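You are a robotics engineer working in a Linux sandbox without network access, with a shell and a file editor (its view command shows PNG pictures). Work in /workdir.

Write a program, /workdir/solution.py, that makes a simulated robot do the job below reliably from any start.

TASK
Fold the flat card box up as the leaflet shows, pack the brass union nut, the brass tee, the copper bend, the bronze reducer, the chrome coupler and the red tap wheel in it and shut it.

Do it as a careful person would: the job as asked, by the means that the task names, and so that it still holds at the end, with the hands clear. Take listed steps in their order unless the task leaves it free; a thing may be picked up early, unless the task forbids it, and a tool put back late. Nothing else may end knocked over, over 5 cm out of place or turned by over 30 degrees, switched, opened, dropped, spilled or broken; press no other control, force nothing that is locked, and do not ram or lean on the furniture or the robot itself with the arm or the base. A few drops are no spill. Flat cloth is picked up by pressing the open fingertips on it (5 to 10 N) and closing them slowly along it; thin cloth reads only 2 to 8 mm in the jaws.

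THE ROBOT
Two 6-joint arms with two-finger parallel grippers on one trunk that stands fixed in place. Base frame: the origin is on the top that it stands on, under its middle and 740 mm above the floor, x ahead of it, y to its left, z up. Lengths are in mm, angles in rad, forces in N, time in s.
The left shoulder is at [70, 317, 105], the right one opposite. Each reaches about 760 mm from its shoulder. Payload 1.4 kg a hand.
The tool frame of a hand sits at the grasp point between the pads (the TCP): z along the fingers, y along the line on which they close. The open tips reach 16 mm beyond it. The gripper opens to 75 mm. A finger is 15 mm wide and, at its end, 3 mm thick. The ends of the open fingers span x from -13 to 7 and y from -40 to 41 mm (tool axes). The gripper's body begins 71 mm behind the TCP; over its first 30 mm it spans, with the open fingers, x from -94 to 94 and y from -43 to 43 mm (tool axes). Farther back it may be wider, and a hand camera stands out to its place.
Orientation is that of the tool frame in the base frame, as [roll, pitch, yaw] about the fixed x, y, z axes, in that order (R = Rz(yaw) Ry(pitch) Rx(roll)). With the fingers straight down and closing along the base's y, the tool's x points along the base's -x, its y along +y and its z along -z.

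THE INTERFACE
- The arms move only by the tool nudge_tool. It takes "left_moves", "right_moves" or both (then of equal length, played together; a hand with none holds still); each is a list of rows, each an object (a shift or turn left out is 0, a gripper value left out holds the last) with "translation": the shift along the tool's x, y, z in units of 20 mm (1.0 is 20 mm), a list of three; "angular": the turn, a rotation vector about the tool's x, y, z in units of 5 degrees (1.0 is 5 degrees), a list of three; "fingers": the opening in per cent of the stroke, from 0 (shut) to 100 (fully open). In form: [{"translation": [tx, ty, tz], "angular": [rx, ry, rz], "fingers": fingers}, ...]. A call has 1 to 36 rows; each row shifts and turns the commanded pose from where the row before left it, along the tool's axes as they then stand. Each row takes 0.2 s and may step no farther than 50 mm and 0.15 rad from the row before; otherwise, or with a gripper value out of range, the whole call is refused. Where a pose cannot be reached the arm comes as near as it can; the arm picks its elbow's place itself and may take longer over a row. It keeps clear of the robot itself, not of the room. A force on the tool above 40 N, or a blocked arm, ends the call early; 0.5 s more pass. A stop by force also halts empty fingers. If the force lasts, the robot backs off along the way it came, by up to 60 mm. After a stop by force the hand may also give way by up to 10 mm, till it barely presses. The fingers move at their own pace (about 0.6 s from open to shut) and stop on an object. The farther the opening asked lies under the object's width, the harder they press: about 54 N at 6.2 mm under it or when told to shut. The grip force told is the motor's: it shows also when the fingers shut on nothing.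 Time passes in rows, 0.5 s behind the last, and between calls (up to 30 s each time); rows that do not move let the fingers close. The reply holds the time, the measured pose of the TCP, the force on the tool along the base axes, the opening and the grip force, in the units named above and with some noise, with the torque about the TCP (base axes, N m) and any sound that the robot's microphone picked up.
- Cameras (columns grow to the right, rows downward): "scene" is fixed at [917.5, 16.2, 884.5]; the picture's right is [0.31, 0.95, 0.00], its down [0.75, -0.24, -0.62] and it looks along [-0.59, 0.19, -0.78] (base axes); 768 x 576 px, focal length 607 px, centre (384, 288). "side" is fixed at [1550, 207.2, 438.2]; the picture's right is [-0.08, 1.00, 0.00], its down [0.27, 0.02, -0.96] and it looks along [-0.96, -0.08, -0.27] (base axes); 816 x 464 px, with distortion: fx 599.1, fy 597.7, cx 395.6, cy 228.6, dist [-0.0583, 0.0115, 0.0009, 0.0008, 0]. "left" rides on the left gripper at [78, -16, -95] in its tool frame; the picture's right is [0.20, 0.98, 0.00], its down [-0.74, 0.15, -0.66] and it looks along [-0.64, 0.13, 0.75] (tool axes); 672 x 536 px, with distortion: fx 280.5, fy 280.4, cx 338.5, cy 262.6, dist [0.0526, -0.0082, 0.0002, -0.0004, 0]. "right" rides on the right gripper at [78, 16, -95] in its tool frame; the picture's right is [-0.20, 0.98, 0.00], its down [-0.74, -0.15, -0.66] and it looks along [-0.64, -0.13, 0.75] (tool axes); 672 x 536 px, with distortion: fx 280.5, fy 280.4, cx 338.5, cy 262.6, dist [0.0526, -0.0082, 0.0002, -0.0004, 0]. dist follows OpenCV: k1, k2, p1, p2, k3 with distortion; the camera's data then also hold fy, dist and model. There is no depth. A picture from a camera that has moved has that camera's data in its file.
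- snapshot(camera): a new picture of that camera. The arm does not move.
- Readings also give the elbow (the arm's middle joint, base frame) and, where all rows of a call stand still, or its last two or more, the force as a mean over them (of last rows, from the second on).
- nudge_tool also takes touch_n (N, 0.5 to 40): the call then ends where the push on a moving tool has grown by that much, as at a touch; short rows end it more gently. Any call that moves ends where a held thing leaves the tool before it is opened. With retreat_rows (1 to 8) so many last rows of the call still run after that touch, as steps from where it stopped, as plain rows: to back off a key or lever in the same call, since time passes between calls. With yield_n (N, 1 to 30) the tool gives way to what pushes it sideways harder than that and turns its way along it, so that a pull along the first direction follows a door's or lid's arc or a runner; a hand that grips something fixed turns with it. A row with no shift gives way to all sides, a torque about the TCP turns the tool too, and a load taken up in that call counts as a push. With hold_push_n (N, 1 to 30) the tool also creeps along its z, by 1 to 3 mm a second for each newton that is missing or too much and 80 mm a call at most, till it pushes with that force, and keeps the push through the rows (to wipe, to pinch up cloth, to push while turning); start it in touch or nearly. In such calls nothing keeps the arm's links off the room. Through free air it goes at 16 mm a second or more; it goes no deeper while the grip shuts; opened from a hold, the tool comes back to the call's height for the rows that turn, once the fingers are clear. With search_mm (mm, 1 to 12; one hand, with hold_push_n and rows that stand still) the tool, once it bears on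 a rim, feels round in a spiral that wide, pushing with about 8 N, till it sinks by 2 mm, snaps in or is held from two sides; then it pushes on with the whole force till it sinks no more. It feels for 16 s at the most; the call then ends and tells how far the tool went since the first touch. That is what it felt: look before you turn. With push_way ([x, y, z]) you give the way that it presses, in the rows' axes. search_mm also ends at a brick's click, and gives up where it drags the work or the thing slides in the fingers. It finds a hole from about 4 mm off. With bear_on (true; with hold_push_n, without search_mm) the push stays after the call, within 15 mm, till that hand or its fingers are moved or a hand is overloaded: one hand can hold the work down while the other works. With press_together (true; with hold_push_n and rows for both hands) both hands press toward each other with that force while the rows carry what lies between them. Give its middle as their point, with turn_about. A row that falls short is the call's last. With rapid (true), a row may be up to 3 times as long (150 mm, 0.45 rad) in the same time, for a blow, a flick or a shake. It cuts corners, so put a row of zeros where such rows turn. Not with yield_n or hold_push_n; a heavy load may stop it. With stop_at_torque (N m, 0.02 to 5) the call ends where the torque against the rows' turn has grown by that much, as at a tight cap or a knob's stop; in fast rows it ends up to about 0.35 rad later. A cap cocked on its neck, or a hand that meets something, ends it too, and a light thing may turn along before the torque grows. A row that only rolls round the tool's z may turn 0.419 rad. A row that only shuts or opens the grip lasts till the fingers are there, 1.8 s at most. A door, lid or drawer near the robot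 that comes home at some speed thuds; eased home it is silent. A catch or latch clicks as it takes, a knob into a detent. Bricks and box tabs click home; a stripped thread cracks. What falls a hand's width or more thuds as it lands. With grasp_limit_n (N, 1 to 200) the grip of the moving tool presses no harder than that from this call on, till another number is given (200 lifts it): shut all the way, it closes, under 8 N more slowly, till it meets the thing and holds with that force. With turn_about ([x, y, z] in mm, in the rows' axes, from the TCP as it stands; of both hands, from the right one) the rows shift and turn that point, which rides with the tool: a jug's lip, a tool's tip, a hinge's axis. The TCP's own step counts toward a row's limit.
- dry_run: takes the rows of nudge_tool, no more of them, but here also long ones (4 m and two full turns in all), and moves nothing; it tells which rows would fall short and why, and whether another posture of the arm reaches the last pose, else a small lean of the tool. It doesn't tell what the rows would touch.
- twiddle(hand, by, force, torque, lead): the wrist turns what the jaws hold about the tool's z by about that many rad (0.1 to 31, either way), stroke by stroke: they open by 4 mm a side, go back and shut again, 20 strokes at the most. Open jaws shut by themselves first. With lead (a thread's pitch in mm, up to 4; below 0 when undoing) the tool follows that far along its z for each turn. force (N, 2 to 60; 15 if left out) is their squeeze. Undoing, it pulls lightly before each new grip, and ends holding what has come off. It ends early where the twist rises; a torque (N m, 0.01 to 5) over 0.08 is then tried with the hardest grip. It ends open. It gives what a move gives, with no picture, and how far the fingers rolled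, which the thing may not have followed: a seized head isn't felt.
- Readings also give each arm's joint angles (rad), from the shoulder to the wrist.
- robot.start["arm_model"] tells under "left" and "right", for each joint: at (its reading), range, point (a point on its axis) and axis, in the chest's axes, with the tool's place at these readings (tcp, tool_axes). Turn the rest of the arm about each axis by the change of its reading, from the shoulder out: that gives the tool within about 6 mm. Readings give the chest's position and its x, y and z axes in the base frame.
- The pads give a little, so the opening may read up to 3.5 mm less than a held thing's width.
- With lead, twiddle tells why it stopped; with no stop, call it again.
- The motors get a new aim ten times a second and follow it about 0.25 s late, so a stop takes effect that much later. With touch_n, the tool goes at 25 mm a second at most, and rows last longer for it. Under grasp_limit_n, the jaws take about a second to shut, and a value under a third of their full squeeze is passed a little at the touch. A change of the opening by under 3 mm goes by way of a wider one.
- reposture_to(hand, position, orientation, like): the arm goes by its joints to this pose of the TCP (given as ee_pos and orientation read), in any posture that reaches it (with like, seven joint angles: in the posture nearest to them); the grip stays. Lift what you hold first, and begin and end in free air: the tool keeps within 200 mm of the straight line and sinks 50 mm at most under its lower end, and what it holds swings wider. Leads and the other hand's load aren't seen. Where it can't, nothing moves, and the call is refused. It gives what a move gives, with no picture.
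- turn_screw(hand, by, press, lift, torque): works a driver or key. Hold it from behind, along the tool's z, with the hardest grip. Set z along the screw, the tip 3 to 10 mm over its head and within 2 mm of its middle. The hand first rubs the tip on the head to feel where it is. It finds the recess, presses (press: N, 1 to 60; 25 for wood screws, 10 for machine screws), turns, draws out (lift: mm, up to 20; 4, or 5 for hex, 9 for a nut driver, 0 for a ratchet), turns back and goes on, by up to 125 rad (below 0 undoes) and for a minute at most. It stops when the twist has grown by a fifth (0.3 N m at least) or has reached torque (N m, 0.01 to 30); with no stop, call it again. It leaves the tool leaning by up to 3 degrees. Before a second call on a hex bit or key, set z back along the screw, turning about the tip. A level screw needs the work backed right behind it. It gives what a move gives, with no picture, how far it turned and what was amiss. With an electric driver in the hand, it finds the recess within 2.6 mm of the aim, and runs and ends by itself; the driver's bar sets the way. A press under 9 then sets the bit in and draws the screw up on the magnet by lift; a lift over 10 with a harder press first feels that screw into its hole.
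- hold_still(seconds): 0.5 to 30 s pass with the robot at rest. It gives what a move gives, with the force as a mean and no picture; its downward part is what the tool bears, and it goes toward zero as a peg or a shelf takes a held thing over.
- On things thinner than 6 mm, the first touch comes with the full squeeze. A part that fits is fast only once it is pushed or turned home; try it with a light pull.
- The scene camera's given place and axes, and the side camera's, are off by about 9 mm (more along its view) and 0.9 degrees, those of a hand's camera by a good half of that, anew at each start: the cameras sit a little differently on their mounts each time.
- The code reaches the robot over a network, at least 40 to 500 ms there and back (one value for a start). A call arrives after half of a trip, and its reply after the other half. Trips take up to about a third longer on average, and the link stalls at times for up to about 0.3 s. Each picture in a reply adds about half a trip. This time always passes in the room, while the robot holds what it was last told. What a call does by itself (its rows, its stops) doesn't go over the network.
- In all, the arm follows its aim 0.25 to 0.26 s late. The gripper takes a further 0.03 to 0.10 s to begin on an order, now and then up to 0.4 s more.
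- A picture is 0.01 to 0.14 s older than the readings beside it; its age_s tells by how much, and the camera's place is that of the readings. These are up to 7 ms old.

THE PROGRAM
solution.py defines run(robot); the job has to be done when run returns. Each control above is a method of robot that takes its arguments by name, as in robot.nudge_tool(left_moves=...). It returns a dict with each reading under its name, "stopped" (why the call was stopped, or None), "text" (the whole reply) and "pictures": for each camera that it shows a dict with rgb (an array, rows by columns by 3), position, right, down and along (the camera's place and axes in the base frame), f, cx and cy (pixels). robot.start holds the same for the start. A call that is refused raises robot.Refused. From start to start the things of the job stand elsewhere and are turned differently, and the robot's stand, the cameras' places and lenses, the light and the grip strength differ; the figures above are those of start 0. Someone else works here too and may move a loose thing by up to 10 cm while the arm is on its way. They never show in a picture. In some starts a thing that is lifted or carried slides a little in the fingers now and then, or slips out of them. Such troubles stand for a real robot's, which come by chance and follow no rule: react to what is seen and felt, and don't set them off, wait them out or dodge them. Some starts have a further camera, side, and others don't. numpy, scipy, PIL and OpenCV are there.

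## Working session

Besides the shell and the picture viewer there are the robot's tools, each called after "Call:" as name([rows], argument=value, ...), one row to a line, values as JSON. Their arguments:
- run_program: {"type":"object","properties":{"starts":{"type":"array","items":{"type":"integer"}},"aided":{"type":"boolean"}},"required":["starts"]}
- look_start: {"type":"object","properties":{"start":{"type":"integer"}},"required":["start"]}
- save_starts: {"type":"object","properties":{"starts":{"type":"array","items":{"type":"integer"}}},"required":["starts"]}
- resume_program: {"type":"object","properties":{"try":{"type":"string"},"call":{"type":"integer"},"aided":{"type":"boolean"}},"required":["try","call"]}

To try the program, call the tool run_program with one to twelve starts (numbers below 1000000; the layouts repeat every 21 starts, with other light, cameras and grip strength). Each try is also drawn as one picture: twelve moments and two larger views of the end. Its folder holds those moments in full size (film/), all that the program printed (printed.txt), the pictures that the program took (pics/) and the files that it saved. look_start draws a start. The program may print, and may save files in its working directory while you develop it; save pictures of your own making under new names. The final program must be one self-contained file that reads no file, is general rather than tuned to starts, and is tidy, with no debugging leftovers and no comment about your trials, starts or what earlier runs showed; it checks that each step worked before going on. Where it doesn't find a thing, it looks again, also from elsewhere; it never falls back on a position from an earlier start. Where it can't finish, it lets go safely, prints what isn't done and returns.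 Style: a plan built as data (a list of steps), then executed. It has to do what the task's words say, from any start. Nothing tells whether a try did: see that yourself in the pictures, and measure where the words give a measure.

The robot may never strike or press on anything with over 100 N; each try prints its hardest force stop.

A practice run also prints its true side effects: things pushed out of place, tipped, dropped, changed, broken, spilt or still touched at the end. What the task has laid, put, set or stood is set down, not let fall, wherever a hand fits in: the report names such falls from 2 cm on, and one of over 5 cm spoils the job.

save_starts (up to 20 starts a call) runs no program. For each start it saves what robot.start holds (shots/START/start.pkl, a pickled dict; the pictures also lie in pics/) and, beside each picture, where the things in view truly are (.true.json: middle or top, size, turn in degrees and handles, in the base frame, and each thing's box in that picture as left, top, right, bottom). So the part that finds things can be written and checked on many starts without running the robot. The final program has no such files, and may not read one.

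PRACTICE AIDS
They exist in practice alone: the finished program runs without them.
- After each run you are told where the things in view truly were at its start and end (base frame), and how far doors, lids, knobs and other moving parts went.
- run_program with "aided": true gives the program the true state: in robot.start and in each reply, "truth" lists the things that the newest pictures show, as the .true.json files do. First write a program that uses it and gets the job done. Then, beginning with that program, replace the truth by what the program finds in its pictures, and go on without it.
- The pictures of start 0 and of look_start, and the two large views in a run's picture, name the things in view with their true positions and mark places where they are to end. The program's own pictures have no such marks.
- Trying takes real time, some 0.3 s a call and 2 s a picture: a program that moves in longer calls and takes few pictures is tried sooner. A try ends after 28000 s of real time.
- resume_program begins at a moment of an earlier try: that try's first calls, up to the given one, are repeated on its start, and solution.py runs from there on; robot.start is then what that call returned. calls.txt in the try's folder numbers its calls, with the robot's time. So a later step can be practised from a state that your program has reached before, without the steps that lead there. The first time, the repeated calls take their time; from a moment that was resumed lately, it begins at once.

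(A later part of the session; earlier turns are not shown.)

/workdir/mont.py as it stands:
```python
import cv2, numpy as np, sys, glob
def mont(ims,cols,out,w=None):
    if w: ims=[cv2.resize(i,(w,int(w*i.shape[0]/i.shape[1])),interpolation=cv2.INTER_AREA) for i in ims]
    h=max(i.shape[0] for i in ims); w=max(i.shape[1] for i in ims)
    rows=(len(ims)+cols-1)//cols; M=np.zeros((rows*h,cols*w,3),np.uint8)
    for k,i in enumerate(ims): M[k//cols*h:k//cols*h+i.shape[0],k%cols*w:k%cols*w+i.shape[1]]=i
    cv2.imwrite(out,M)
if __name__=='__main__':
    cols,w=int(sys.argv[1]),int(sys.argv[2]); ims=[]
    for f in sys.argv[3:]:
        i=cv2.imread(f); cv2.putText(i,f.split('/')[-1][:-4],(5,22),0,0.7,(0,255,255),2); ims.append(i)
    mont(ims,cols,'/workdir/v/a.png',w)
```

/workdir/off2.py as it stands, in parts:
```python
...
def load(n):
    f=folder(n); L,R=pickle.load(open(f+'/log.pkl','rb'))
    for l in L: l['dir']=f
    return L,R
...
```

```bash
cd /workdir; cat src/h_walls.py src/i_lid.py; cat ed.py; sed -n '/STEP 27/,/STEP 28/p' runs/080_start1/dev.txt
```

```text
# ---------------------------------------------------------------- folding the walls

SIGN = {"left": -1, "right": 1}
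FRONT_HINGE = np.array([0, -69.2, CARD / 2])


def rays(way, angle):
    """For a panel that lay flat toward way and is raised by angle: the way out along it, and its inner normal."""
    return cos(angle) * compass(way) + sin(angle) * UP, cos(angle) * UP - sin(angle) * compass(way)


def let_go_of_card(rig):
    if rig.pinching:
        rig.move(grip={"right": 32}, right=pose([*rig.at("right")[:2, 3], PINCH[2, 3]], PINCH[:3, :3]))
    if rig.holder:
        rig.lift_off(rig.holder, 70)
    rig.holder, rig.pinching = None, False


def hold_down(rig, hand, place, R, force):
    """Press shut fingers on the card at the table's edge, so that the other hand can work on it."""
    spot = pose([*place, CARD], R)
    if rig.holder == hand:
        way = [rig.aim(hand), shift(z=12) @ rig.aim(hand), shift(z=12) @ spot]
    else:
        if rig.holder:
            other = rig.holder
            let_go_of_card(rig)
            rig.travel(other, LOOKOUTS[OTHER[other] + " flank"][1], 0)
        rig.travel(hand, shift(z=65) @ spot, 0)
        if not locate(rig, [rig.view(h) for h in HANDS]) or not at_edge(rig, 2.5):
            bring_to_edge(rig)
            rig.travel(hand, shift(z=65) @ spot, 0)
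        way = [shift(z=3) @ spot]
    rig.move(**{hand: way + [(spot, -force * UP)]})
    rig.holder = hand


def raise_side(rig, side):
    """Get a finger under the overhanging end of a side and fold it well past upright, since it springs back."""
    s, hand, way, opening = SIGN[side], OTHER[side], 90 - 90 * SIGN[side], 38

    def stage(angle):
        slant = np.clip(angle, 45, 85)
        (out, normal), (shaft, across) = rays(way, angle), rays(way, slant)
        tip = np.array([s * 96.5, np.interp(angle, [20, 90], [-58, -45]), CARD / 2])
        tip += 45 * out - 22 * shaft if angle <= 45 else np.interp(angle, [45, 90, 135], [23, 27, 32]) * out
        tip -= np.interp(angle, [90, 135], [1.5, 3]) * normal
        push = normal * np.interp(angle, [0, 5, 10, 20, 45, 80, 95, 135], [0, 2, 3.5, 4, 4, 5, 6.5, 7.5])
        push -= out * np.interp(angle, [0, 5, 10, 20, 30, 45, 90, 135], [0, 3, 5, 4, 2.5, 0, 0, -3])
        R = leaning(-90, way + 180, 90 - slant) @ turn("y", -22 if s > 0 else -5)
        return pose(tip + across * opening / 2, R), push

    hold_down(rig, side, (-15 * s, 10), leaning(-80, 0, 33) if s > 0 else leaning(-90, -140, 33), 24)
    first = max(rig.angles.get(side + " side", 0) - 15, 0)
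    start = stage(first)[0]
    entry = start @ shift(z=-45) if first else shift(x=30 * s) @ start
    rig.travel(hand, shift(20 * s, -5, 55) @ entry, opening)
    rig.move(step=15, **{hand: [entry, start]})
    rig.move(step=7, **{hand: [start] + [stage(a) for a in (3, 5, 8, *range(10, 46, 5)) if a > first]})
    rig.follow(hand, [stage(a) for a in (45, 65, 85, 105, 120, 132, 141, 141) if a > first], 10, 4)
    rig.wait(1.5)
    rig.move(step=12, **{hand: [stage(a)[0] for a in (115, 95, 80)] + [stage(80)[0] @ shift(z=-45)]})


def fold_ear(rig, side, end):
    """Sweep an ear of a raised side inward with shut fingers; end is -1 at the front and 1 at the back."""
    s, hand = SIGN[side], OTHER[side]

    def stage(angle, height=None):
        R, radius, stand_off, low = leaning(90 * end, 0, np.interp(angle, [30, 90], [27, 8])), 35, 7, 16
        force = np.interp(angle, [-20, 0, 20, 90, 150, 170], [0, 2, 1.5, 1, 1.5, 2.5])
        if s > 0:
            pitch = np.interp(angle, [90, 160], [38, 15]) if end > 0 else 20
            R = leaning(-90, 180, np.interp(angle, [40, 110], [30, 0])) @ turn("y", -pitch)
            radius = 37 if end > 0 else np.interp(angle, [40, 110], [44, 38])
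            stand_off = np.interp(angle, [40, 90, 130], [7, 10 if end > 0 else 13, 8.5])
            low = 16 if end > 0 else np.interp(angle, [40, 90], [16, 22])
        out, normal = np.array([[-sin(angle), cos(angle), 0], [-cos(angle), -sin(angle), 0]]) * [s, end, 1]
        hinge = np.array([s * np.interp(angle, [0, 90, 150], [96, 99, 102]), 65.8 * end, height or low])
        return pose(hinge + radius * out - stand_off * normal, R), force * normal

    if rig.holder != side or rig.aim(side)[1, 3] > 12 or abs(rig.aim(side)[0, 3] + 15) < 8:
        hold_down(rig, side, *(((-45, 0), leaning(-80, 0, 30)) if s > 0 else ((10, 10), leaning(-90, -140, 30))), 19)
    first = max(rig.angles.get(f"{side} {'back' if end > 0 else 'front'} ear", 0) - 40, -40)
    rig.travel(hand, stage(first, 75)[0], 0)
    rig.move(step=25, **{hand: stage(first)[0]})
    last = 160 + 20 * end
    rig.follow(hand, [stage(a) for a in (*range(-20, last + 1, 20), last) if a > first], 10, 3)
    rig.wait(1)
    back = [stage(135), stage(110), stage(100, 70)] if end > 0 else [stage(105), stage(95, 70)]
    rig.move(step=15, **{hand: [T for T, _ in back]})


def straighten_side(rig, side):
    """Push a side back up that has leant outward while its ears were folded."""
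    s, hand = SIGN[side], OTHER[side]
    R = leaning(-90, 180, 6) @ turn("y", -20) if s > 0 else leaning(-90, 0, 8)
    rig.travel(hand, pose([135 * s, 0, 70], R), 0)
    rig.move(step=20, **{hand: [pose([x * s, 0, z], R) for x, z in ((135, 25), (105, 25), (135, 70))]})


def raise_front(rig):
    """Get shut fingers under the overhanging front panels and swing them up about the floor's crease."""
    def stage(angle):
        (out, normal), (shaft, across) = rays(-90, angle), rays(-90, np.interp(angle, [40, 90], [40, 80]))
        tip = FRONT_HINGE + [-10, 0, 0] + (93 * out - 22 * shaft if angle <= 40 else 71 * out) - 1.5 * normal - 4 * across
        push = normal * np.interp(angle, [0, 5, 15, 25, 90], [0, 2, 3.5, 2.5, 3.5])
        push -= out * np.interp(angle, [0, 5, 15, 30, 40], [0, 2, 3, 1, 0])
        return pose(tip, pointing([np.interp(angle, [40, 90], [0.55, 0.15]), 0, 0] - shaft, across)), push

    rig.travel("right", pose([-170, -120, 110], leaning(-60, 30, 20)), 0)
    hold_down(rig, "left", (5, 22), leaning(-150, -90, 38), 24)
    start = stage(0)[0]
    rig.travel("right", shift(0, -45, 40) @ start, 0)
    rig.move(step=18, right=[shift(y=-40) @ start, start])
    rig.move(step=9, right=[stage(a) for a in (3, 5, 8, *range(10, 40, 5), *range(40, 91, 10))])
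    rig.wait(1)
    rig.move(step=20, right=[stage(70)[0], shift(0, -45, 10) @ stage(45)[0]])


def hold_back_wall(rig):
    if rig.holder != "left" or rig.aim("left")[1, 3] < 80:
        hold_down(rig, "left", (0, 95), leaning(-125, -90, 35), 20)


def crease_wall_top(rig):
    """Slip the jaws over the raised panels down to the wall's top crease, and roll them to break it."""
    def stage(wall, slant, force=0, back=None):
        (out, normal), (shaft, across) = rays(-90, wall), rays(-90, slant)
        tip = FRONT_HINGE + [-30, 0, 0] + 43 * out + (1.5 * normal - 3 * across if back is None else back * shaft)
        return pose(tip, leaning(0, 90, 90 - slant) @ turn("y", -np.interp(slant, [45, 100], [25, 0]))), -force * normal

    hold_back_wall(rig)
    wall = rig.angles["front wall"]
    slant = wall + rig.angles.get("wall top", 0)
    rig.travel("right", shift(z=-12) @ stage(wall, slant, back=80)[0], 50)
    rig.move(step=15, right=[stage(wall, slant, back=70), stage(wall, slant, back=0)])
    rig.grip("right", 6)
    for stages in ([(45, 65, 4), (35, 85, 6)], [(28, 110, 6), (26, 130, 6)]):
        rig.move(step=6, angle=0.06, right=[stage(*s) for s in stages])
        rig.wait(1.5)
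    rig.move(step=10, right=[stage(35, 115, 2), stage(45, 105)])
    rig.move(step=15, grip={"right": 42}, right=stage(45, 105, back=60))


def astride_front(opening, height, force=0, lean=0):
    """The outer finger lies against the upright front wall with its tip at that height, the other is inside."""
    R = leaning(0, 90, lean)
    return pose([-10, -70.7, height] + R[:, 1] * opening / 2, R), np.array([0, 1.0, -force])


def roll_inner_wall(rig):
    """Bring the front wall upright and the inner wall over the ears, so that the jaws end astride them."""
    R = leaning(0, 90, 15)

    def stage(slant, wall, force):
        out, normal = rays(-90, slant)
        tip = FRONT_HINGE + [-10, 0, 0] + 45.1 * rays(-90, wall)[0] + 41.7 * out - 1.5 * normal
        return pose(tip - R[:, 1] * 25, R), force * normal

    if rig.angles.get("inner wall", 0) < 15:
        way = [stage(*s) for s in ((95, 42, 0), (115, 58, 1.4), (138, 70, 2.2), (156, 78, 3), (170, 84, 5))]
    else:
        way = [(about(FRONT_HINGE, turn("x", tilt)) @ astride_front(44, 40, 0, 30 - tilt / 2)[0], NO_PUSH)
               for tilt in (50, 35, 20, 0)]
    rig.travel("right", shift(0, -25, 50) @ way[0][0], 44)
    rig.move(right=shift(y=-25) @ way[0][0])
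    rig.move(step=6, right=way + [astride_front(44, 35, 9, 12)])


def fold_inner_wall(rig):
    """Press the inner wall down over the ears with one finger and pinch it to the front wall."""
    hold_back_wall(rig)
    roll_inner_wall(rig)
    for force in (17, 20, 23, 26, 26):
        # The wall drags the ears inward, where they prop it up; they spring back when it is eased.
        rig.move(step=5, grip={"right": 48}, right=astride_front(48, 42, 0, 27))
        rig.move(grip={"right": 41}, right=astride_front(41, 42, 0, 27))
        rig.move(step=6, right=astride_front(41, 35, 9, 15))
        rig.move(step=3, grip={"right": 8}, squeeze=14, right=astride_front(36, 31, force, 15))
        rig.wait(1.5)
        if rig.at("right")[2, 3] < 25:
            rig.angles["inner wall"] = 30
            rig.move(step=5, right=astride_front(26, 8, 10, 15))
            if rig.width("right") < 31:
                break
    else:
        raise Failed("the inner wall does not give way")
    for _ in range(3):
        opening = rig.width("right") + 6
        rig.move(angle=0.08, grip={"right": opening}, squeeze=FULL_SQUEEZE, right=astride_front(opening - 2, 6, 5))
        rig.move(step=4, grip={"right": 8}, right=astride_front(16, 5, 8, 5))
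        rig.wait(1)
        if rig.width("right") < 13:
            break


def inner_wall_down(rig):
    _, y, z = rig.at("right")[:3, 3]
    if z > 18 or y < -72 or not 7 < rig.width("right") < 13:
        return False
    rig.angles.update({"front wall": 89, "wall top": 80, "inner wall": 98, "left side": 88, "right side": 88,
                       "left front ear": 90, "right front ear": 90})
    return True


def seat_tabs(rig):
    """Drag the pinched inner wall down till its tabs catch in the slots, then press them home from above."""
    hold_back_wall(rig)
    if rig.at("right")[2, 3] > 30:
        rig.travel("right", astride_front(26, 68)[0], 38)
        rig.move(step=15, right=astride_front(26, 6)[0])
        rig.move(step=4, grip={"right": 8}, right=astride_front(12, 5, 4))
    rig.grip("right", 18)
    rig.move(step=10, right=astride_front(11, 22))
    rig.grip("right", 8)
    rig.move(right=astride_front(10, 17, 26))
    rig.wait(1.5)
    rig.move(right=astride_front(10, 14, 4))
    rig.grip("right", 30)
    rig.move(step=20, right=astride_front(26, 68)[0])
    on_top = pose([-10, -61.5, 48], upright(-90, 5))
    rig.move(angle=0.14, right=shift(z=20) @ on_top)
    rig.move(step=6, right=[shift(z=3) @ on_top, (on_top, -20 * UP)])
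    rig.wait(0.5)
    rig.move(right=[on_top, shift(z=20) @ on_top])


def tabs_clicked(rig):
    return rig.sounds.count("click") >= 2


def front_locked(rig):
    return creases_stand(rig, ["left corner", "left flank", "scene"], {"front wall": (80, 89, 100)}) and tabs_clicked(rig)
# ---------------------------------------------------------------- creasing the lid

# Places of the box in the table frame, where the arms have room for the work and the tray is not in the way.
SQUARE = planar(-60, 56, 0)
FOR_LEFT_WING = planar(-55, 45, -42)
FOR_SHUTTING = planar(-68, 118, -45)


def pinch_box(rig):
    """Take the locked front wall in the right hand."""
    if rig.pinching:
        return
    let_go_of_card(rig)
    for _ in range(3):
        above, from_aside = rig.box @ shift(z=58) @ PINCH, look_from(rig, "right corner")
        rig.travel("right", shift(z=58) @ PINCH, 36)
        if not locate(rig, [from_aside, rig.view("right")]):
            search_from_afar(rig)
        elif strides(above, rig.box @ shift(z=58) @ PINCH, 25, 0.2) < 1:
            break
    rig.move(step=15, right=[shift(z=55) @ PINCH, PINCH])
    rig.grip("right", 4)
    if not 6.5 < rig.width("right") < 12:
        raise Failed("the front wall is not between the jaws")
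    rig.holder, rig.pinching = "right", True
    locate(rig, [])


def place_box(rig, place):
    """Slide the box by its front wall to a place in the table frame."""
    pinch_box(rig)
    for _ in range(3):
        move = inv(rig.box) @ rig.table @ place
        if strides(np.eye(4), move, 10, 0.07) < 1:
            return
        swept = np.vstack([apply(rig.box @ blend(np.eye(4), move, t), card_points(rig.angles)) for t in (0.3, 0.6, 1)])
        if gap(rig.balls("left"), np.pad(swept, [(0, 0), (0, 1)])) < 25:
            park(rig, "left", 62)
        before, goal = rig.at("right"), move @ grasp_on_box(rig)
        rig.move(step=14, angle=0.08, right=[(goal, -UP), (goal, -5 * UP)])
        moved = rig.at("right") @ inv(before)
        rig.box = rig.box @ planar(*moved[:2, 3], yaw_of(moved))
        locate(rig, [rig.view(hand) for hand in HANDS])
    raise Failed("the box does not slide to its place")


def grasp_on_box(rig):
    """The pose of the pinching hand, wherever along the wall it has come to be."""
    return pose([rig.at("right")[0, 3], *PINCH[1:3, 3]], PINCH[:3, :3])


def edgewise(point, way, flip):
    """The pose in which the jaws pinch the flat blank at that point, the fingers pointing toward way."""
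    return pose([*point, CARD / 2], pointing(compass(way), flip * compass(way - 90)))


def lift_lid(rig, edge, top):
    """Tip the box so that a finger gets under that point of the lid's edge, then swing the lid up by it."""
    opening = 70

    def lid(angle):
        return panel_poses({"back wall": angle})["lid"]

    def tipped(angle):
        return about([0, -70.7, 0], turn("x", angle))

    R = (lid(55) @ edgewise(edge, -110, 1))[:3, :3]

    def stage(angle, force=0, tip=0):
        T = tipped(tip) @ lid(angle)
        inward = R[:, 2] if angle < 55 else -T[:3, 1]
        return pose(apply(T, [*edge, 0]) + 27 * inward + lid(55)[:3, 2] * opening / 2, R), force * T[:3, 2]

    place_box(rig, SQUARE)
    start, grasp, bracing = stage(0, tip=15)[0], grasp_on_box(rig), np.array([0, 2.5, -5])
    rig.travel("left", shift(0, 30, 40) @ start @ shift(z=-30), opening)
    rig.move(step=10, angle=0.06, right=tipped(15) @ grasp)
    rig.move(step=15, left=[shift(0, 30, 20) @ start @ shift(z=-30), shift(0, 8, -6) @ start])
    rig.move(step=8, angle=0.06, right=[(tipped(7.5) @ grasp, bracing), (grasp, bracing)],
             left=[stage(14, 2, 7.5), stage(28, 2.3)])
    rig.move(step=15, left=[stage(angle, 2.3) for angle in (40, 55, 70, top - 10, top)])
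    rig.wait(1.5)
    rig.move(step=20, left=[stage(top - 14, 1), stage(56), stage(0.38 * top), stage(0.38 * top)[0] @ shift(z=-55)],
             right=[(grasp, bracing), (grasp, -5 * UP)])


def roll_tab(rig, name, grasp, lead, lowered, top, rest):
    """Pinch a wing or the flap of the raised lid and roll it over; the lid is led down to make room."""
    raised = rig.angles["back wall"]

    def stage(angle, wall=None):
        wall = np.interp(angle, [lead, 100], [raised, lowered]) if wall is None else wall
        return panel_poses({"back wall": wall, name: angle})[name] @ grasp

    first = max(lead, rig.angles.get(name, 0))
    rig.travel("left", stage(first, raised) @ shift(z=-48), 62)
    rig.move(step=15, left=stage(first, raised))
    rig.grip("left", 0)
    if rig.width("left") < 0.8:
        raise Failed(f"the {name} is not between the jaws")
    rig.move(angle=0.11, left=[stage(angle) for angle in np.linspace(first, top, 10)])
    rig.wait(2.5)
    rig.move(angle=0.14, left=[stage(angle) for angle in np.linspace(top, rest, 5)])
    rig.grip("left", 26)
    rig.move(left=stage(rest) @ shift(z=-52))


def crease_wing(rig, side):
    s = SIGN[side]
    place_box(rig, SQUARE if s > 0 else FOR_LEFT_WING)
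    roll_tab(rig, side + " wing", edgewise((108 * s, 205), -90 - 40 * s, s), 10 if s > 0 else 18, 32, 140, 80)


def crease_flap(rig):
    place_box(rig, SQUARE)
    roll_tab(rig, "flap", edgewise((32, 257), -121, 1), 17, 12, 118, 64)


def press_wing(rig, side):
    """Stand one finger on the lid and draw the wing nearly flat with the other, so that it stays upright."""
    way = 90 - 90 * SIGN[side]

    def astride(opening, height=4.2, force=0):
        inner_tip = np.array([42 * SIGN[side], 185, height])
        return pose(inner_tip + rays(way, 20)[0] * opening / 2, leaning(-90, way, 20)), -force * UP

    place_box(rig, SQUARE)
    rig.travel("left", astride(75, 105)[0], 75)
    rig.move(step=15, left=[astride(75, 15), astride(75), astride(75, force=15)])
    rig.move(step=3.5, grip={"left": (75, 17)}, left=astride(17, force=17))
    rig.wait(1.5)
    rig.move(step=5, grip={"left": (17, 65)}, left=astride(65, force=10))
    rig.move(left=[astride(65), astride(65, 105)])
def sub(f,*pairs):
    s=open('/workdir/src/'+f).read()
    for a,b in zip(pairs[::2],pairs[1::2]):
        assert s.count(a)==1,(f,a,s.count(a)); s=s.replace(a,b)
    open('/workdir/src/'+f,'w').write(s)
def between(f,a,b,new):
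    s=open('/workdir/src/'+f).read(); i=s.index(a); j=s.index(b,i) if b else len(s)
    open('/workdir/src/'+f,'w').write(s[:i]+new+s[j:])
STEP 27 pack the red tap wheel call 433 t 773 real 1452
     grasp_for red tap wheel way 30 w38 head -30 pitch 15 at [422.1  45.6] 0.4s
   view 96 l true (-50.2 50.3 -1.0) rs=
     find_fittings wheel 0.63 e(-1 3) 0.5s
     grasp_for red tap wheel way 30 w38 head -30 pitch 20 at [432.3  40.5] 0.4s
   view 97 l true (-50.2 50.3 -1.0) rs=
   view 98 s true (-50.2 50.3 -1.0) rs=
     find_box (-57.2 54.1 -0.8) q0.36 0.1s
   view 99 l true (-50.2 50.3 -1.0) rs=
     find_box (-62.7 51.2 -1.3) q0.27 0.1s
     find_box (-62.7 53.8 -1.1) q0.29 0.1s
  !! 447 left hand out of reach, approached as far as the arm can: row 1 (row 1: the arm can't take that pose from this posture; short by 0.0 mm and 0.087 rad)
Trouble in the step 'pack the red tap wheel': an arm could not reach its pose.
   view 100 l true (-50.2 50.3 -1.0) wt=
     find_box (-61.7 52.2 -0.3) q0.23 0.1s
     find_box (-61.4 51.5 -0.0) q0.22 0.2s
     find_fittings nut 0.77 e(6 7), tee 0.68 e(9 -1 2), bend 0.60 e(11 -0 -2), reducer 0.81 e(8 6), coupler 0.60 e(8 5 -15), wheel 0.73 e(7 4) 0.6s
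STEP 28 see that all six are in the box call 453 t 814 real 1629
```

```bash
cd /workdir; cat rr.py; cat > /tmp/q.py <<'E'
import pickle,numpy as np,sys
sys.path.insert(0,'/workdir')
np.set_printoptions(precision=2,suppress=True,linewidth=200)
L,R=pickle.load(open('runs/080_start1/log.pkl','rb'))
for r in R:
    if 433<=r['call']<=455: print(r['h'],r['call'],r['q'],r['err'],r['at'][:3,3],r['w'])
s=pickle.load(open('shots/0/start.pkl','rb')); print(np.array(s['arm_model']['left']['range']))
E
python3 /tmp/q.py; sed -n '440,450p' runs/080_start1/calls.txt | cut -c1-200
```

```text
"hand records of a run between two calls"
import pickle,numpy as np,sys,glob
from prog import *
np.set_printoptions(precision=1,suppress=True)
L,R=pickle.load(open(glob.glob('/workdir/runs/'+sys.argv[1]+'*/log.pkl')[0],'rb'))
lo,hi=(int(sys.argv[2]),int(sys.argv[3])) if len(sys.argv)>3 else (0,9999)
for r in R:
    if lo<=r['call']<=hi: print(r['call'],r['h'][0],r['at'][:3,3],r['aim'][:3,3],r['push'],r['F'],'w%.1f'%r['w'],'t%.0f'%r['t'])
left 434 [0.02 0.94 0.56 1.31 1.65 0.28] [-0.11  0.22 -2.14  0.26  0.03 -0.  ] [416.53  48.34  88.97] 54.0
left 438 [0.01 0.9  0.94 0.9  1.67 0.27] [ 0.1   0.55 -0.52 -0.23  0.11 -0.02] [433.71  38.43   5.44] 54.0
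left 439 [0.01 0.9  0.94 0.9  1.67 0.27] [ 0.1  -0.77  1.08 -0.63  0.51 -0.14] [432.27  41.79   9.05] 34.2
left 440 [0.01 0.91 0.76 1.07 1.67 0.27] [ 0.03 -0.42  1.11 -0.9  -0.11 -0.33] [432.14  40.32  46.07] 34.2
left 441 [0.58 0.39 1.51 0.83 1.67 0.31] [-0.08  0.56  0.    0.41  0.1  -0.  ] [155.52   7.45  61.8 ] 34.2
left 444 [0.8  0.45 1.41 0.9  1.57 0.01] [ 0.13  0.32 -0.28 -0.08  0.04  0.1 ] [ 51.2  -14.42  65.57] 34.2
left 446 [0.82 0.51 1.57 0.69 1.57 0.02] [ 0.3  -0.47 -1.55 -1.19  0.32  0.15] [ 50.49 -27.58  17.01] 33.6
left 449 [0.82 0.5  1.54 0.66 1.58 0.02] [0. 0. 0. 0. 0. 0.] [ 51.93 -28.77  18.05] 42.6
left 450 [0.82 0.5  1.54 0.66 1.58 0.02] [ 0.12  0.12  0.6  -0.38 -0.11  0.18] [ 50.63 -26.87  14.35] 58.5
left 451 [0.82 0.39 1.37 0.94 1.58 0.02] [-0.01  0.07 -0.06  0.12 -0.12  0.15] [ 51.26 -10.95  99.65] 58.5
left 452 [0.94 0.45 1.28 1.15 1.59 0.14] [ 0.08 -0.05  0.21 -0.14 -0.07 -0.01] [-0.64 25.44 94.27] 62.4
left 454 [0.94 0.45 1.29 1.15 1.59 0.16] [ 0.29  0.1   0.34 -0.04  0.06  0.13] [-1.53 26.63 92.73] 62.4
[[-2.58  3.02]
 [-1.54  2.06]
 [ 0.    0.  ]
 [ 0.03  3.05]
 [-1.54  1.54]
 [ 0.03  3.11]
 [-2.06  2.06]]
440 784.9 s nudge_tool
441 801.4 s nudge_tool
442 801.5 s snapshot
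443 801.8 s snapshot
444 803.7 s nudge_tool
445 803.9 s snapshot
446 806.1 s nudge_tool
447 807.5 s nudge_tool
448 808.4 s reposture_to
449 809.3 s reposture_to
450 810.7 s nudge_tool
```

```bash
cd /workdir; python3 mont.py 3 520 runs/080_start1/views/09{6,7,9}.png runs/080_start1/views/100.png runs/080_start3/views/097.png; python3 rr.py 080_start1 433 452; sed -n '405,441p' runs/080_start1/calls.txt | awk '{printf "%s:%s ",$1,$2}'
```

```text
434 l [ 52.  -11.    7.5] [ 51.9 -13.    5.5] [ 0.  0. -1.] [-0.2 -0.1  7.3] w35.9 t798
435 l [ 51.5 -10.8   3.9] [ 51.9 -13.    5.5] [ 0.  0. -1.] [-0.6  0.8  2.7] w44.9 t799
436 l [ 52.8 -14.   67.6] [ 51.9 -13.   67.5] [0. 0. 0.] [ 1.2 -3.7 -0.6] w44.9 t801
437 l [-2.3 26.4 94.3] [-0.1 25.  95. ] [0. 0. 0.] [-1.1 -1.1 -0.3] w62.0 t802
439 l [ 2.2 27.1 96.2] [-0.1 25.  95. ] [0. 0. 0.] [-0.9  3.3 -1.1] w62.0 t815
441 l [171.1 115.  106. ] [169.9 110.  110. ] [0. 0. 0.] [-0.4 -0.4 -0.5] w62.0 t818
443 r [-17.  -65.5  68.1] [-20.1 -65.8  69.9] [0. 0. 0.] [-2.5  0.4 -0.5] w35.9 t821
445 r [-22.5 -64.5  10.9] [-20.1 -65.8  11.9] [0. 0. 0.] [-0.6 -0.3  0.6] w35.9 t823
446 r [-21.4 -67.   10.5] [-20.1 -65.8  11.9] [0. 0. 0.] [-3.7  1.3  0.2] w9.0 t825
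447 l [359.  281.3 170.7] [358.6 279.4 170. ] [0. 0. 0.] [-2.3  0.  -1.9] w62.0 t828
448 r [-75.1  32.3  10.6] [-69.8  33.8  11.9] [ 0.  0. -5.] [ 1.4 -1.8  5.2] w9.0 t832
451 r [-25.4 -68.9  11.2] [-23.5 -65.9  11.9] [0. 0. 0.] [ 1.3  0.9 -0.5] w32.0 t834
452 r [-20.6 -70.3  84. ] [-23.5 -65.9  81.8] [0. 0. 0.] [-0.4 -1.6 -1.1] w32.0 t836
405:732.8 406:736.5 407:737.9 408:739.4 409:742.5 410:742.7 411:743.0 412:745.1 413:745.3 414:747.5 415:748.6 416:750.0 417:751.1 418:751.3 419:755.8 420:756.0 421:758.9 422:760.2 423:761.5 424:764.2 425:764.4 426:764.7 427:766.6 428:766.8 429:769.0 430:770.4 431:771.9 432:772.9 433:773.1 434:777.5 435:777.7 436:779.0 437:779.1 438:782.3 439:783.6 440:784.9 441:801.4 
```

View /workdir/v/a.png

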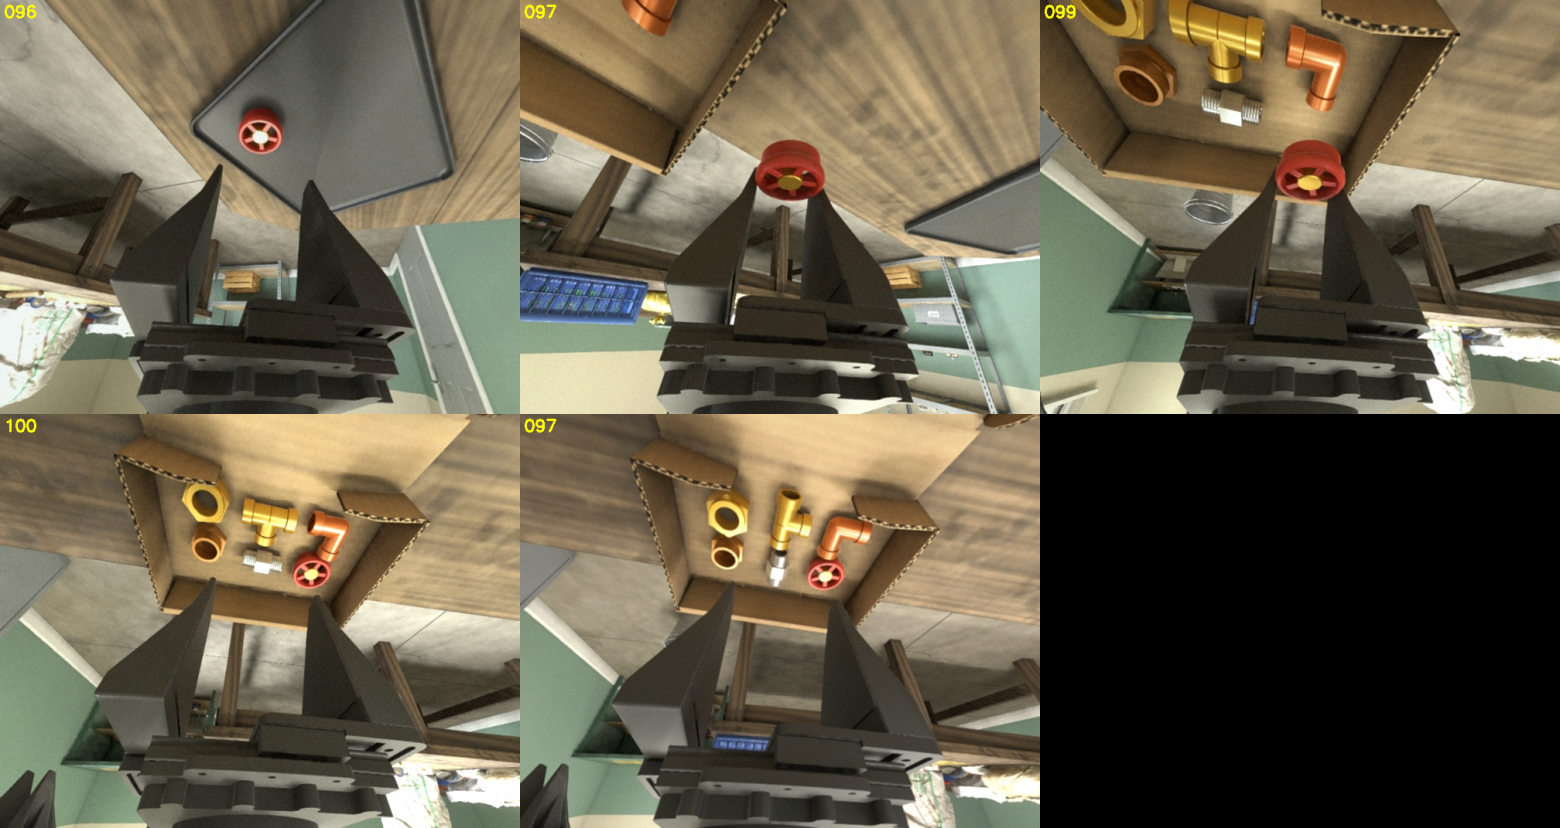

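```bash
cd /workdir; sed -i "s#glob.glob('/workdir/runs/'+sys.argv\[1\]+'\*/log.pkl')\[0\]#sorted(glob.glob('/workdir/runs/'+sys.argv[1]+'*/log.pkl'),key=len)[0]#" rr.py
cat > moved.py <<'E'
"jumps of loose things between views"
import pickle,numpy as np,sys,glob
for a in sys.argv[1:]:
  for d in sorted(glob.glob('/workdir/runs/'+a+'*')):
    try: L,R=pickle.load(open(d+'/log.pkl','rb'))
    except Exception as e: continue
    last={}; o=[]
    for v in L:
        for n,t in v['truth'].items():
            if n.startswith('flat card box ') or 'centre' not in t: continue
            c=np.array(t['centre'][:2])
            if n in last:
                m=np.linalg.norm(c-last[n][0]); s=v['step']
                own=(n=='flat card box' and (s in (1,15,16,17,18,19,21,29))) or (s is not None and 22<=s<=27 and m>120)
                if m>(8 if n!='flat card box' else 10) and not own: o.append('%s %d mm (steps %s-%s)'%(n.split()[-1],m,last[n][1],s))
            last[n]=c,v['step']
    print(d.split('/')[-1],'; '.join(o))
E
python3 moved.py 079 080
```

```text
079_start1 bend 106 mm (steps 24-24)
079_start13 nut 115 mm (steps 22-22); tee 65 mm (steps 23-23); bend 53 mm (steps 24-24); bend 111 mm (steps 24-24); wheel 102 mm (steps 27-27); nut 93 mm (steps 29-29); tee 56 mm (steps 29-29); bend 22 mm (steps 29-29); reducer 104 mm (steps 29-29); coupler 68 mm (steps 29-29); wheel 47 mm (steps 29-29)
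079_start17 bend 106 mm (steps 24-24); coupler 105 mm (steps 26-26); coupler 11 mm (steps 26-26); wheel 42 mm (steps 27-27); nut 95 mm (steps 29-29); tee 56 mm (steps 29-29); bend 18 mm (steps 29-29); reducer 103 mm (steps 29-29); coupler 74 mm (steps 29-29); wheel 55 mm (steps 29-29); tee 8 mm (steps 29-30); bend 8 mm (steps 29-30)
079_start2 bend 108 mm (steps 24-24); wheel 97 mm (steps 27-27); nut 95 mm (steps 29-29); tee 57 mm (steps 29-29); bend 23 mm (steps 29-29); reducer 104 mm (steps 29-29); coupler 69 mm (steps 29-29); wheel 44 mm (steps 29-29)
079_start5 bend 106 mm (steps 24-24); wheel 100 mm (steps 27-27); nut 95 mm (steps 29-29); tee 57 mm (steps 29-29); bend 22 mm (steps 29-29); reducer 102 mm (steps 29-29); coupler 70 mm (steps 29-29); wheel 45 mm (steps 29-29)
079_start8 bend 106 mm (steps 24-24); reducer 114 mm (steps 25-25); wheel 103 mm (steps 27-27); nut 99 mm (steps 29-29); tee 59 mm (steps 29-29); bend 20 mm (steps 29-29); reducer 103 mm (steps 29-29); coupler 71 mm (steps 29-29); wheel 42 mm (steps 29-29)
080_start1 bend 105 mm (steps 24-24); wheel 92 mm (steps 27-27); wheel 14 mm (steps 27-27); nut 95 mm (steps 29-29); tee 60 mm (steps 29-29); bend 23 mm (steps 29-29); reducer 101 mm (steps 29-29); coupler 70 mm (steps 29-29); wheel 47 mm (steps 29-29)
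080_start10 bend 110 mm (steps 24-24); wheel 101 mm (steps 27-27); nut 92 mm (steps 29-29); tee 54 mm (steps 29-29); bend 23 mm (steps 29-29); reducer 100 mm (steps 29-29); coupler 69 mm (steps 29-29); wheel 49 mm (steps 29-29)
080_start11 bend 108 mm (steps 24-24); tee 9 mm (steps 24-24); wheel 97 mm (steps 27-27); nut 90 mm (steps 29-29); tee 60 mm (steps 29-29); bend 21 mm (steps 29-29); reducer 97 mm (steps 29-29); coupler 68 mm (steps 29-29); wheel 47 mm (steps 29-29)
080_start3 bend 107 mm (steps 24-24); reducer 8 mm (steps 25-25); coupler 8 mm (steps 26-26); wheel 98 mm (steps 27-27); nut 93 mm (steps 29-29); tee 54 mm (steps 29-29); bend 24 mm (steps 29-29); reducer 103 mm (steps 29-29); coupler 74 mm (steps 29-29); wheel 52 mm (steps 29-29)
080_start4 bend 106 mm (steps 24-24); wheel 101 mm (steps 27-27)
080_start6 
080_start7 bend 109 mm (steps 24-24); wheel 99 mm (steps 27-27); nut 94 mm (steps 29-29); tee 56 mm (steps 29-29); bend 23 mm (steps 29-29); reducer 102 mm (steps 29-29); coupler 72 mm (steps 29-29); wheel 47 mm (steps 29-29)
080_start9 bend 108 mm (steps 24-24); wheel 101 mm (steps 27-27); nut 89 mm (steps 29-29); tee 52 mm (steps 29-29); bend 17 mm (steps 29-29); reducer 96 mm (steps 29-29); coupler 65 mm (steps 29-29); wheel 40 mm (steps 29-29)
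```

```bash
cd /workdir; for r in 079_start13:22:25 079_start17:26:28; do IFS=: read d a b <<< $r; echo == $d; sed -n "/STEP $a /,/STEP $b /p" runs/$d/printed.txt | grep -v "view\|find_box" | cut -c1-170; done; cat > /tmp/q.py <<'E'
import pickle,numpy as np,sys
for d,steps in (('079_start13',(22,23,24)),('079_start17',(26,27))):
  L,R=pickle.load(open('runs/%s/log.pkl'%d,'rb')); print(d)
  for i,v in enumerate(L):
    if v['step'] in steps: print(i,v['cam'][0],v['step'],' '.join('%s%s'%(n.split()[-1][:4],[int(x) for x in t['centre']]) for n,t in v['truth'].items() if n.split()[-1] in(('nut','tee','bend') if '13' in d else ('coupler','wheel'))))
E
python3 /tmp/q.py
```

```text
== 079_start13
STEP 22 pack the brass union nut call 355 t 624 real 1074
     find_fittings nut 0.82 e(7 -14), tee 0.73 e(7 -17 -4), bend 0.85 e(9 -21 -4), reducer 0.75 e(13 -15), coupler 0.86 e(11 -18 -178), wheel 0.81 e(11 -21) 0.9s
     grasp_for brass union nut way 30 w34 head -60 pitch 15 at [204.8 109.4] 0.1s
     find_fittings nut 0.78 e(9 -11), tee 0.68 e(7 -16 -10), reducer 0.85 e(11 -10), wheel 0.65 e(9 -18) 0.6s
     grasp_for brass union nut way 30 w34 head -60 pitch 15 at [207.8 107.9] 0.1s
     find_fittings nut 0.81 e(5 -16) 0.5s
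STEP 23 pack the brass tee call 374 t 649 real 1119
     grasp_for brass tee way 90 w31 head -97 pitch 15 at [202.7  48.5] 0.0s
     find_fittings tee 0.78 e(9 -16 -4), bend 0.83 e(8 -19 -4), reducer 0.47 e(9 -13), coupler 0.34 e(9 -11 14), wheel 0.82 e(14 -17) 0.6s
     grasp_for brass tee way 90 w31 head -91 pitch 15 at [202.3  47.1] 0.0s
     find_fittings nut 0.78 e(3 -16), tee 0.80 e(-2 -15 -2) 0.5s
STEP 24 pack the copper bend call 389 t 666 real 1150
     grasp_for copper bend way 90 w36 head -90 pitch 15 at [207.7 -14.3] 0.0s
     find_fittings bend 0.82 e(9 -18 -4), coupler 0.37 e(22 -16 158), wheel 0.82 e(13 -17) 0.6s
     grasp_for copper bend way 90 w36 head -90 pitch 15 at [207.7 -14.3] 0.0s
     find_fittings nut 0.80 e(6 -17), tee 0.80 e(-2 -16 -1), bend 0.59 e(1 -19 5) 0.5s
STEP 25 pack the bronze reducer call 404 t 684 real 1182
== 079_start17
STEP 26 pack the chrome coupler call 401 t 706 real 1217
     grasp_for chrome coupler way 0 w38 head -35 pitch 15 at [249.8  57.2] 0.0s
     find_fittings coupler 0.64 e(2 3 -173), wheel 0.39 e(1 2) 0.6s
     grasp_for chrome coupler way 90 w22 head -41 pitch 15 at [240.6  67.6] 0.0s
     find_fittings nut 0.82 e(-1 6), tee 0.68 e(1 5 -1), bend 0.53 e(-2 7 -17), reducer 0.56 e(3 6), coupler 0.60 e(13 -44 -35) 0.5s
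STEP 27 pack the red tap wheel call 416 t 724 real 1248
     grasp_for red tap wheel way 150 w38 head -65 pitch 15 at [202.7 118.3] 0.1s
     find_fittings bend 0.39 e(33 -16 146), wheel 0.79 e(1 3) 0.6s
     grasp_for red tap wheel way 150 w38 head -65 pitch 15 at [201.8 117. ] 0.1s
     find_fittings nut 0.84 e(-2 7), tee 0.71 e(-1 6 -0), bend 0.54 e(-3 6 -16), reducer 0.58 e(-3 6), coupler 0.53 e(-12 3 7), wheel 0.80 e(-3 5) 0.5s
STEP 28 see that all six are in the box call 431 t 742 real 1282
079_start13
69 s 22 nut[386, 200, 12] tee[432, 158, 14] bend[486, 113, 13]
70 l 22 nut[386, 200, 12] tee[432, 158, 14] bend[486, 113, 13]
71 l 22 nut[427, 92, 69] tee[432, 158, 14] bend[486, 113, 13]
72 s 22 nut[427, 92, 69] tee[432, 158, 14] bend[486, 113, 13]
73 l 22 nut[268, -42, 69] tee[432, 158, 14] bend[486, 113, 13]
74 l 22 nut[269, -40, 11] tee[432, 158, 14] bend[486, 113, 13]
75 l 23 nut[269, -40, 11] tee[432, 158, 14] bend[486, 113, 13]
76 l 23 nut[269, -40, 11] tee[430, 93, 72] bend[485, 113, 13]
77 s 23 nut[269, -40, 11] tee[430, 93, 72] bend[485, 113, 13]
78 l 23 nut[269, -40, 11] tee[301, -1, 70] bend[485, 113, 13]
79 l 23 nut[269, -41, 11] tee[302, -4, 13] bend[485, 113, 13]
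80 l 24 nut[269, -41, 11] tee[302, -4, 13] bend[485, 113, 13]
81 l 24 nut[269, -41, 11] tee[302, -4, 13] bend[437, 89, 70]
82 s 24 nut[269, -41, 11] tee[302, -4, 13] bend[437, 89, 70]
83 l 24 nut[269, -41, 11] tee[302, -4, 13] bend[342, 31, 71]
84 l 24 nut[269, -40, 11] tee[303, -4, 13] bend[343, 30, 12]
079_start17
86 l 26 coup[448, 189, 14] whee[386, 193, 13]
87 l 26 coup[430, 85, 73] whee[386, 193, 13]
88 s 26 coup[430, 85, 73] whee[386, 193, 13]
89 l 26 coup[332, -37, 71] whee[386, 193, 13]
90 l 26 coup[321, -39, 13] whee[386, 193, 13]
91 l 27 coup[321, -39, 13] whee[386, 193, 13]
92 l 27 coup[321, -39, 13] whee[430, 80, 72]
93 s 27 coup[321, -39, 13] whee[430, 80, 72]
94 l 27 coup[321, -39, 13] whee[330, -37, 72]
95 l 27 coup[319, -41, 13] whee[361, -8, 12]
```

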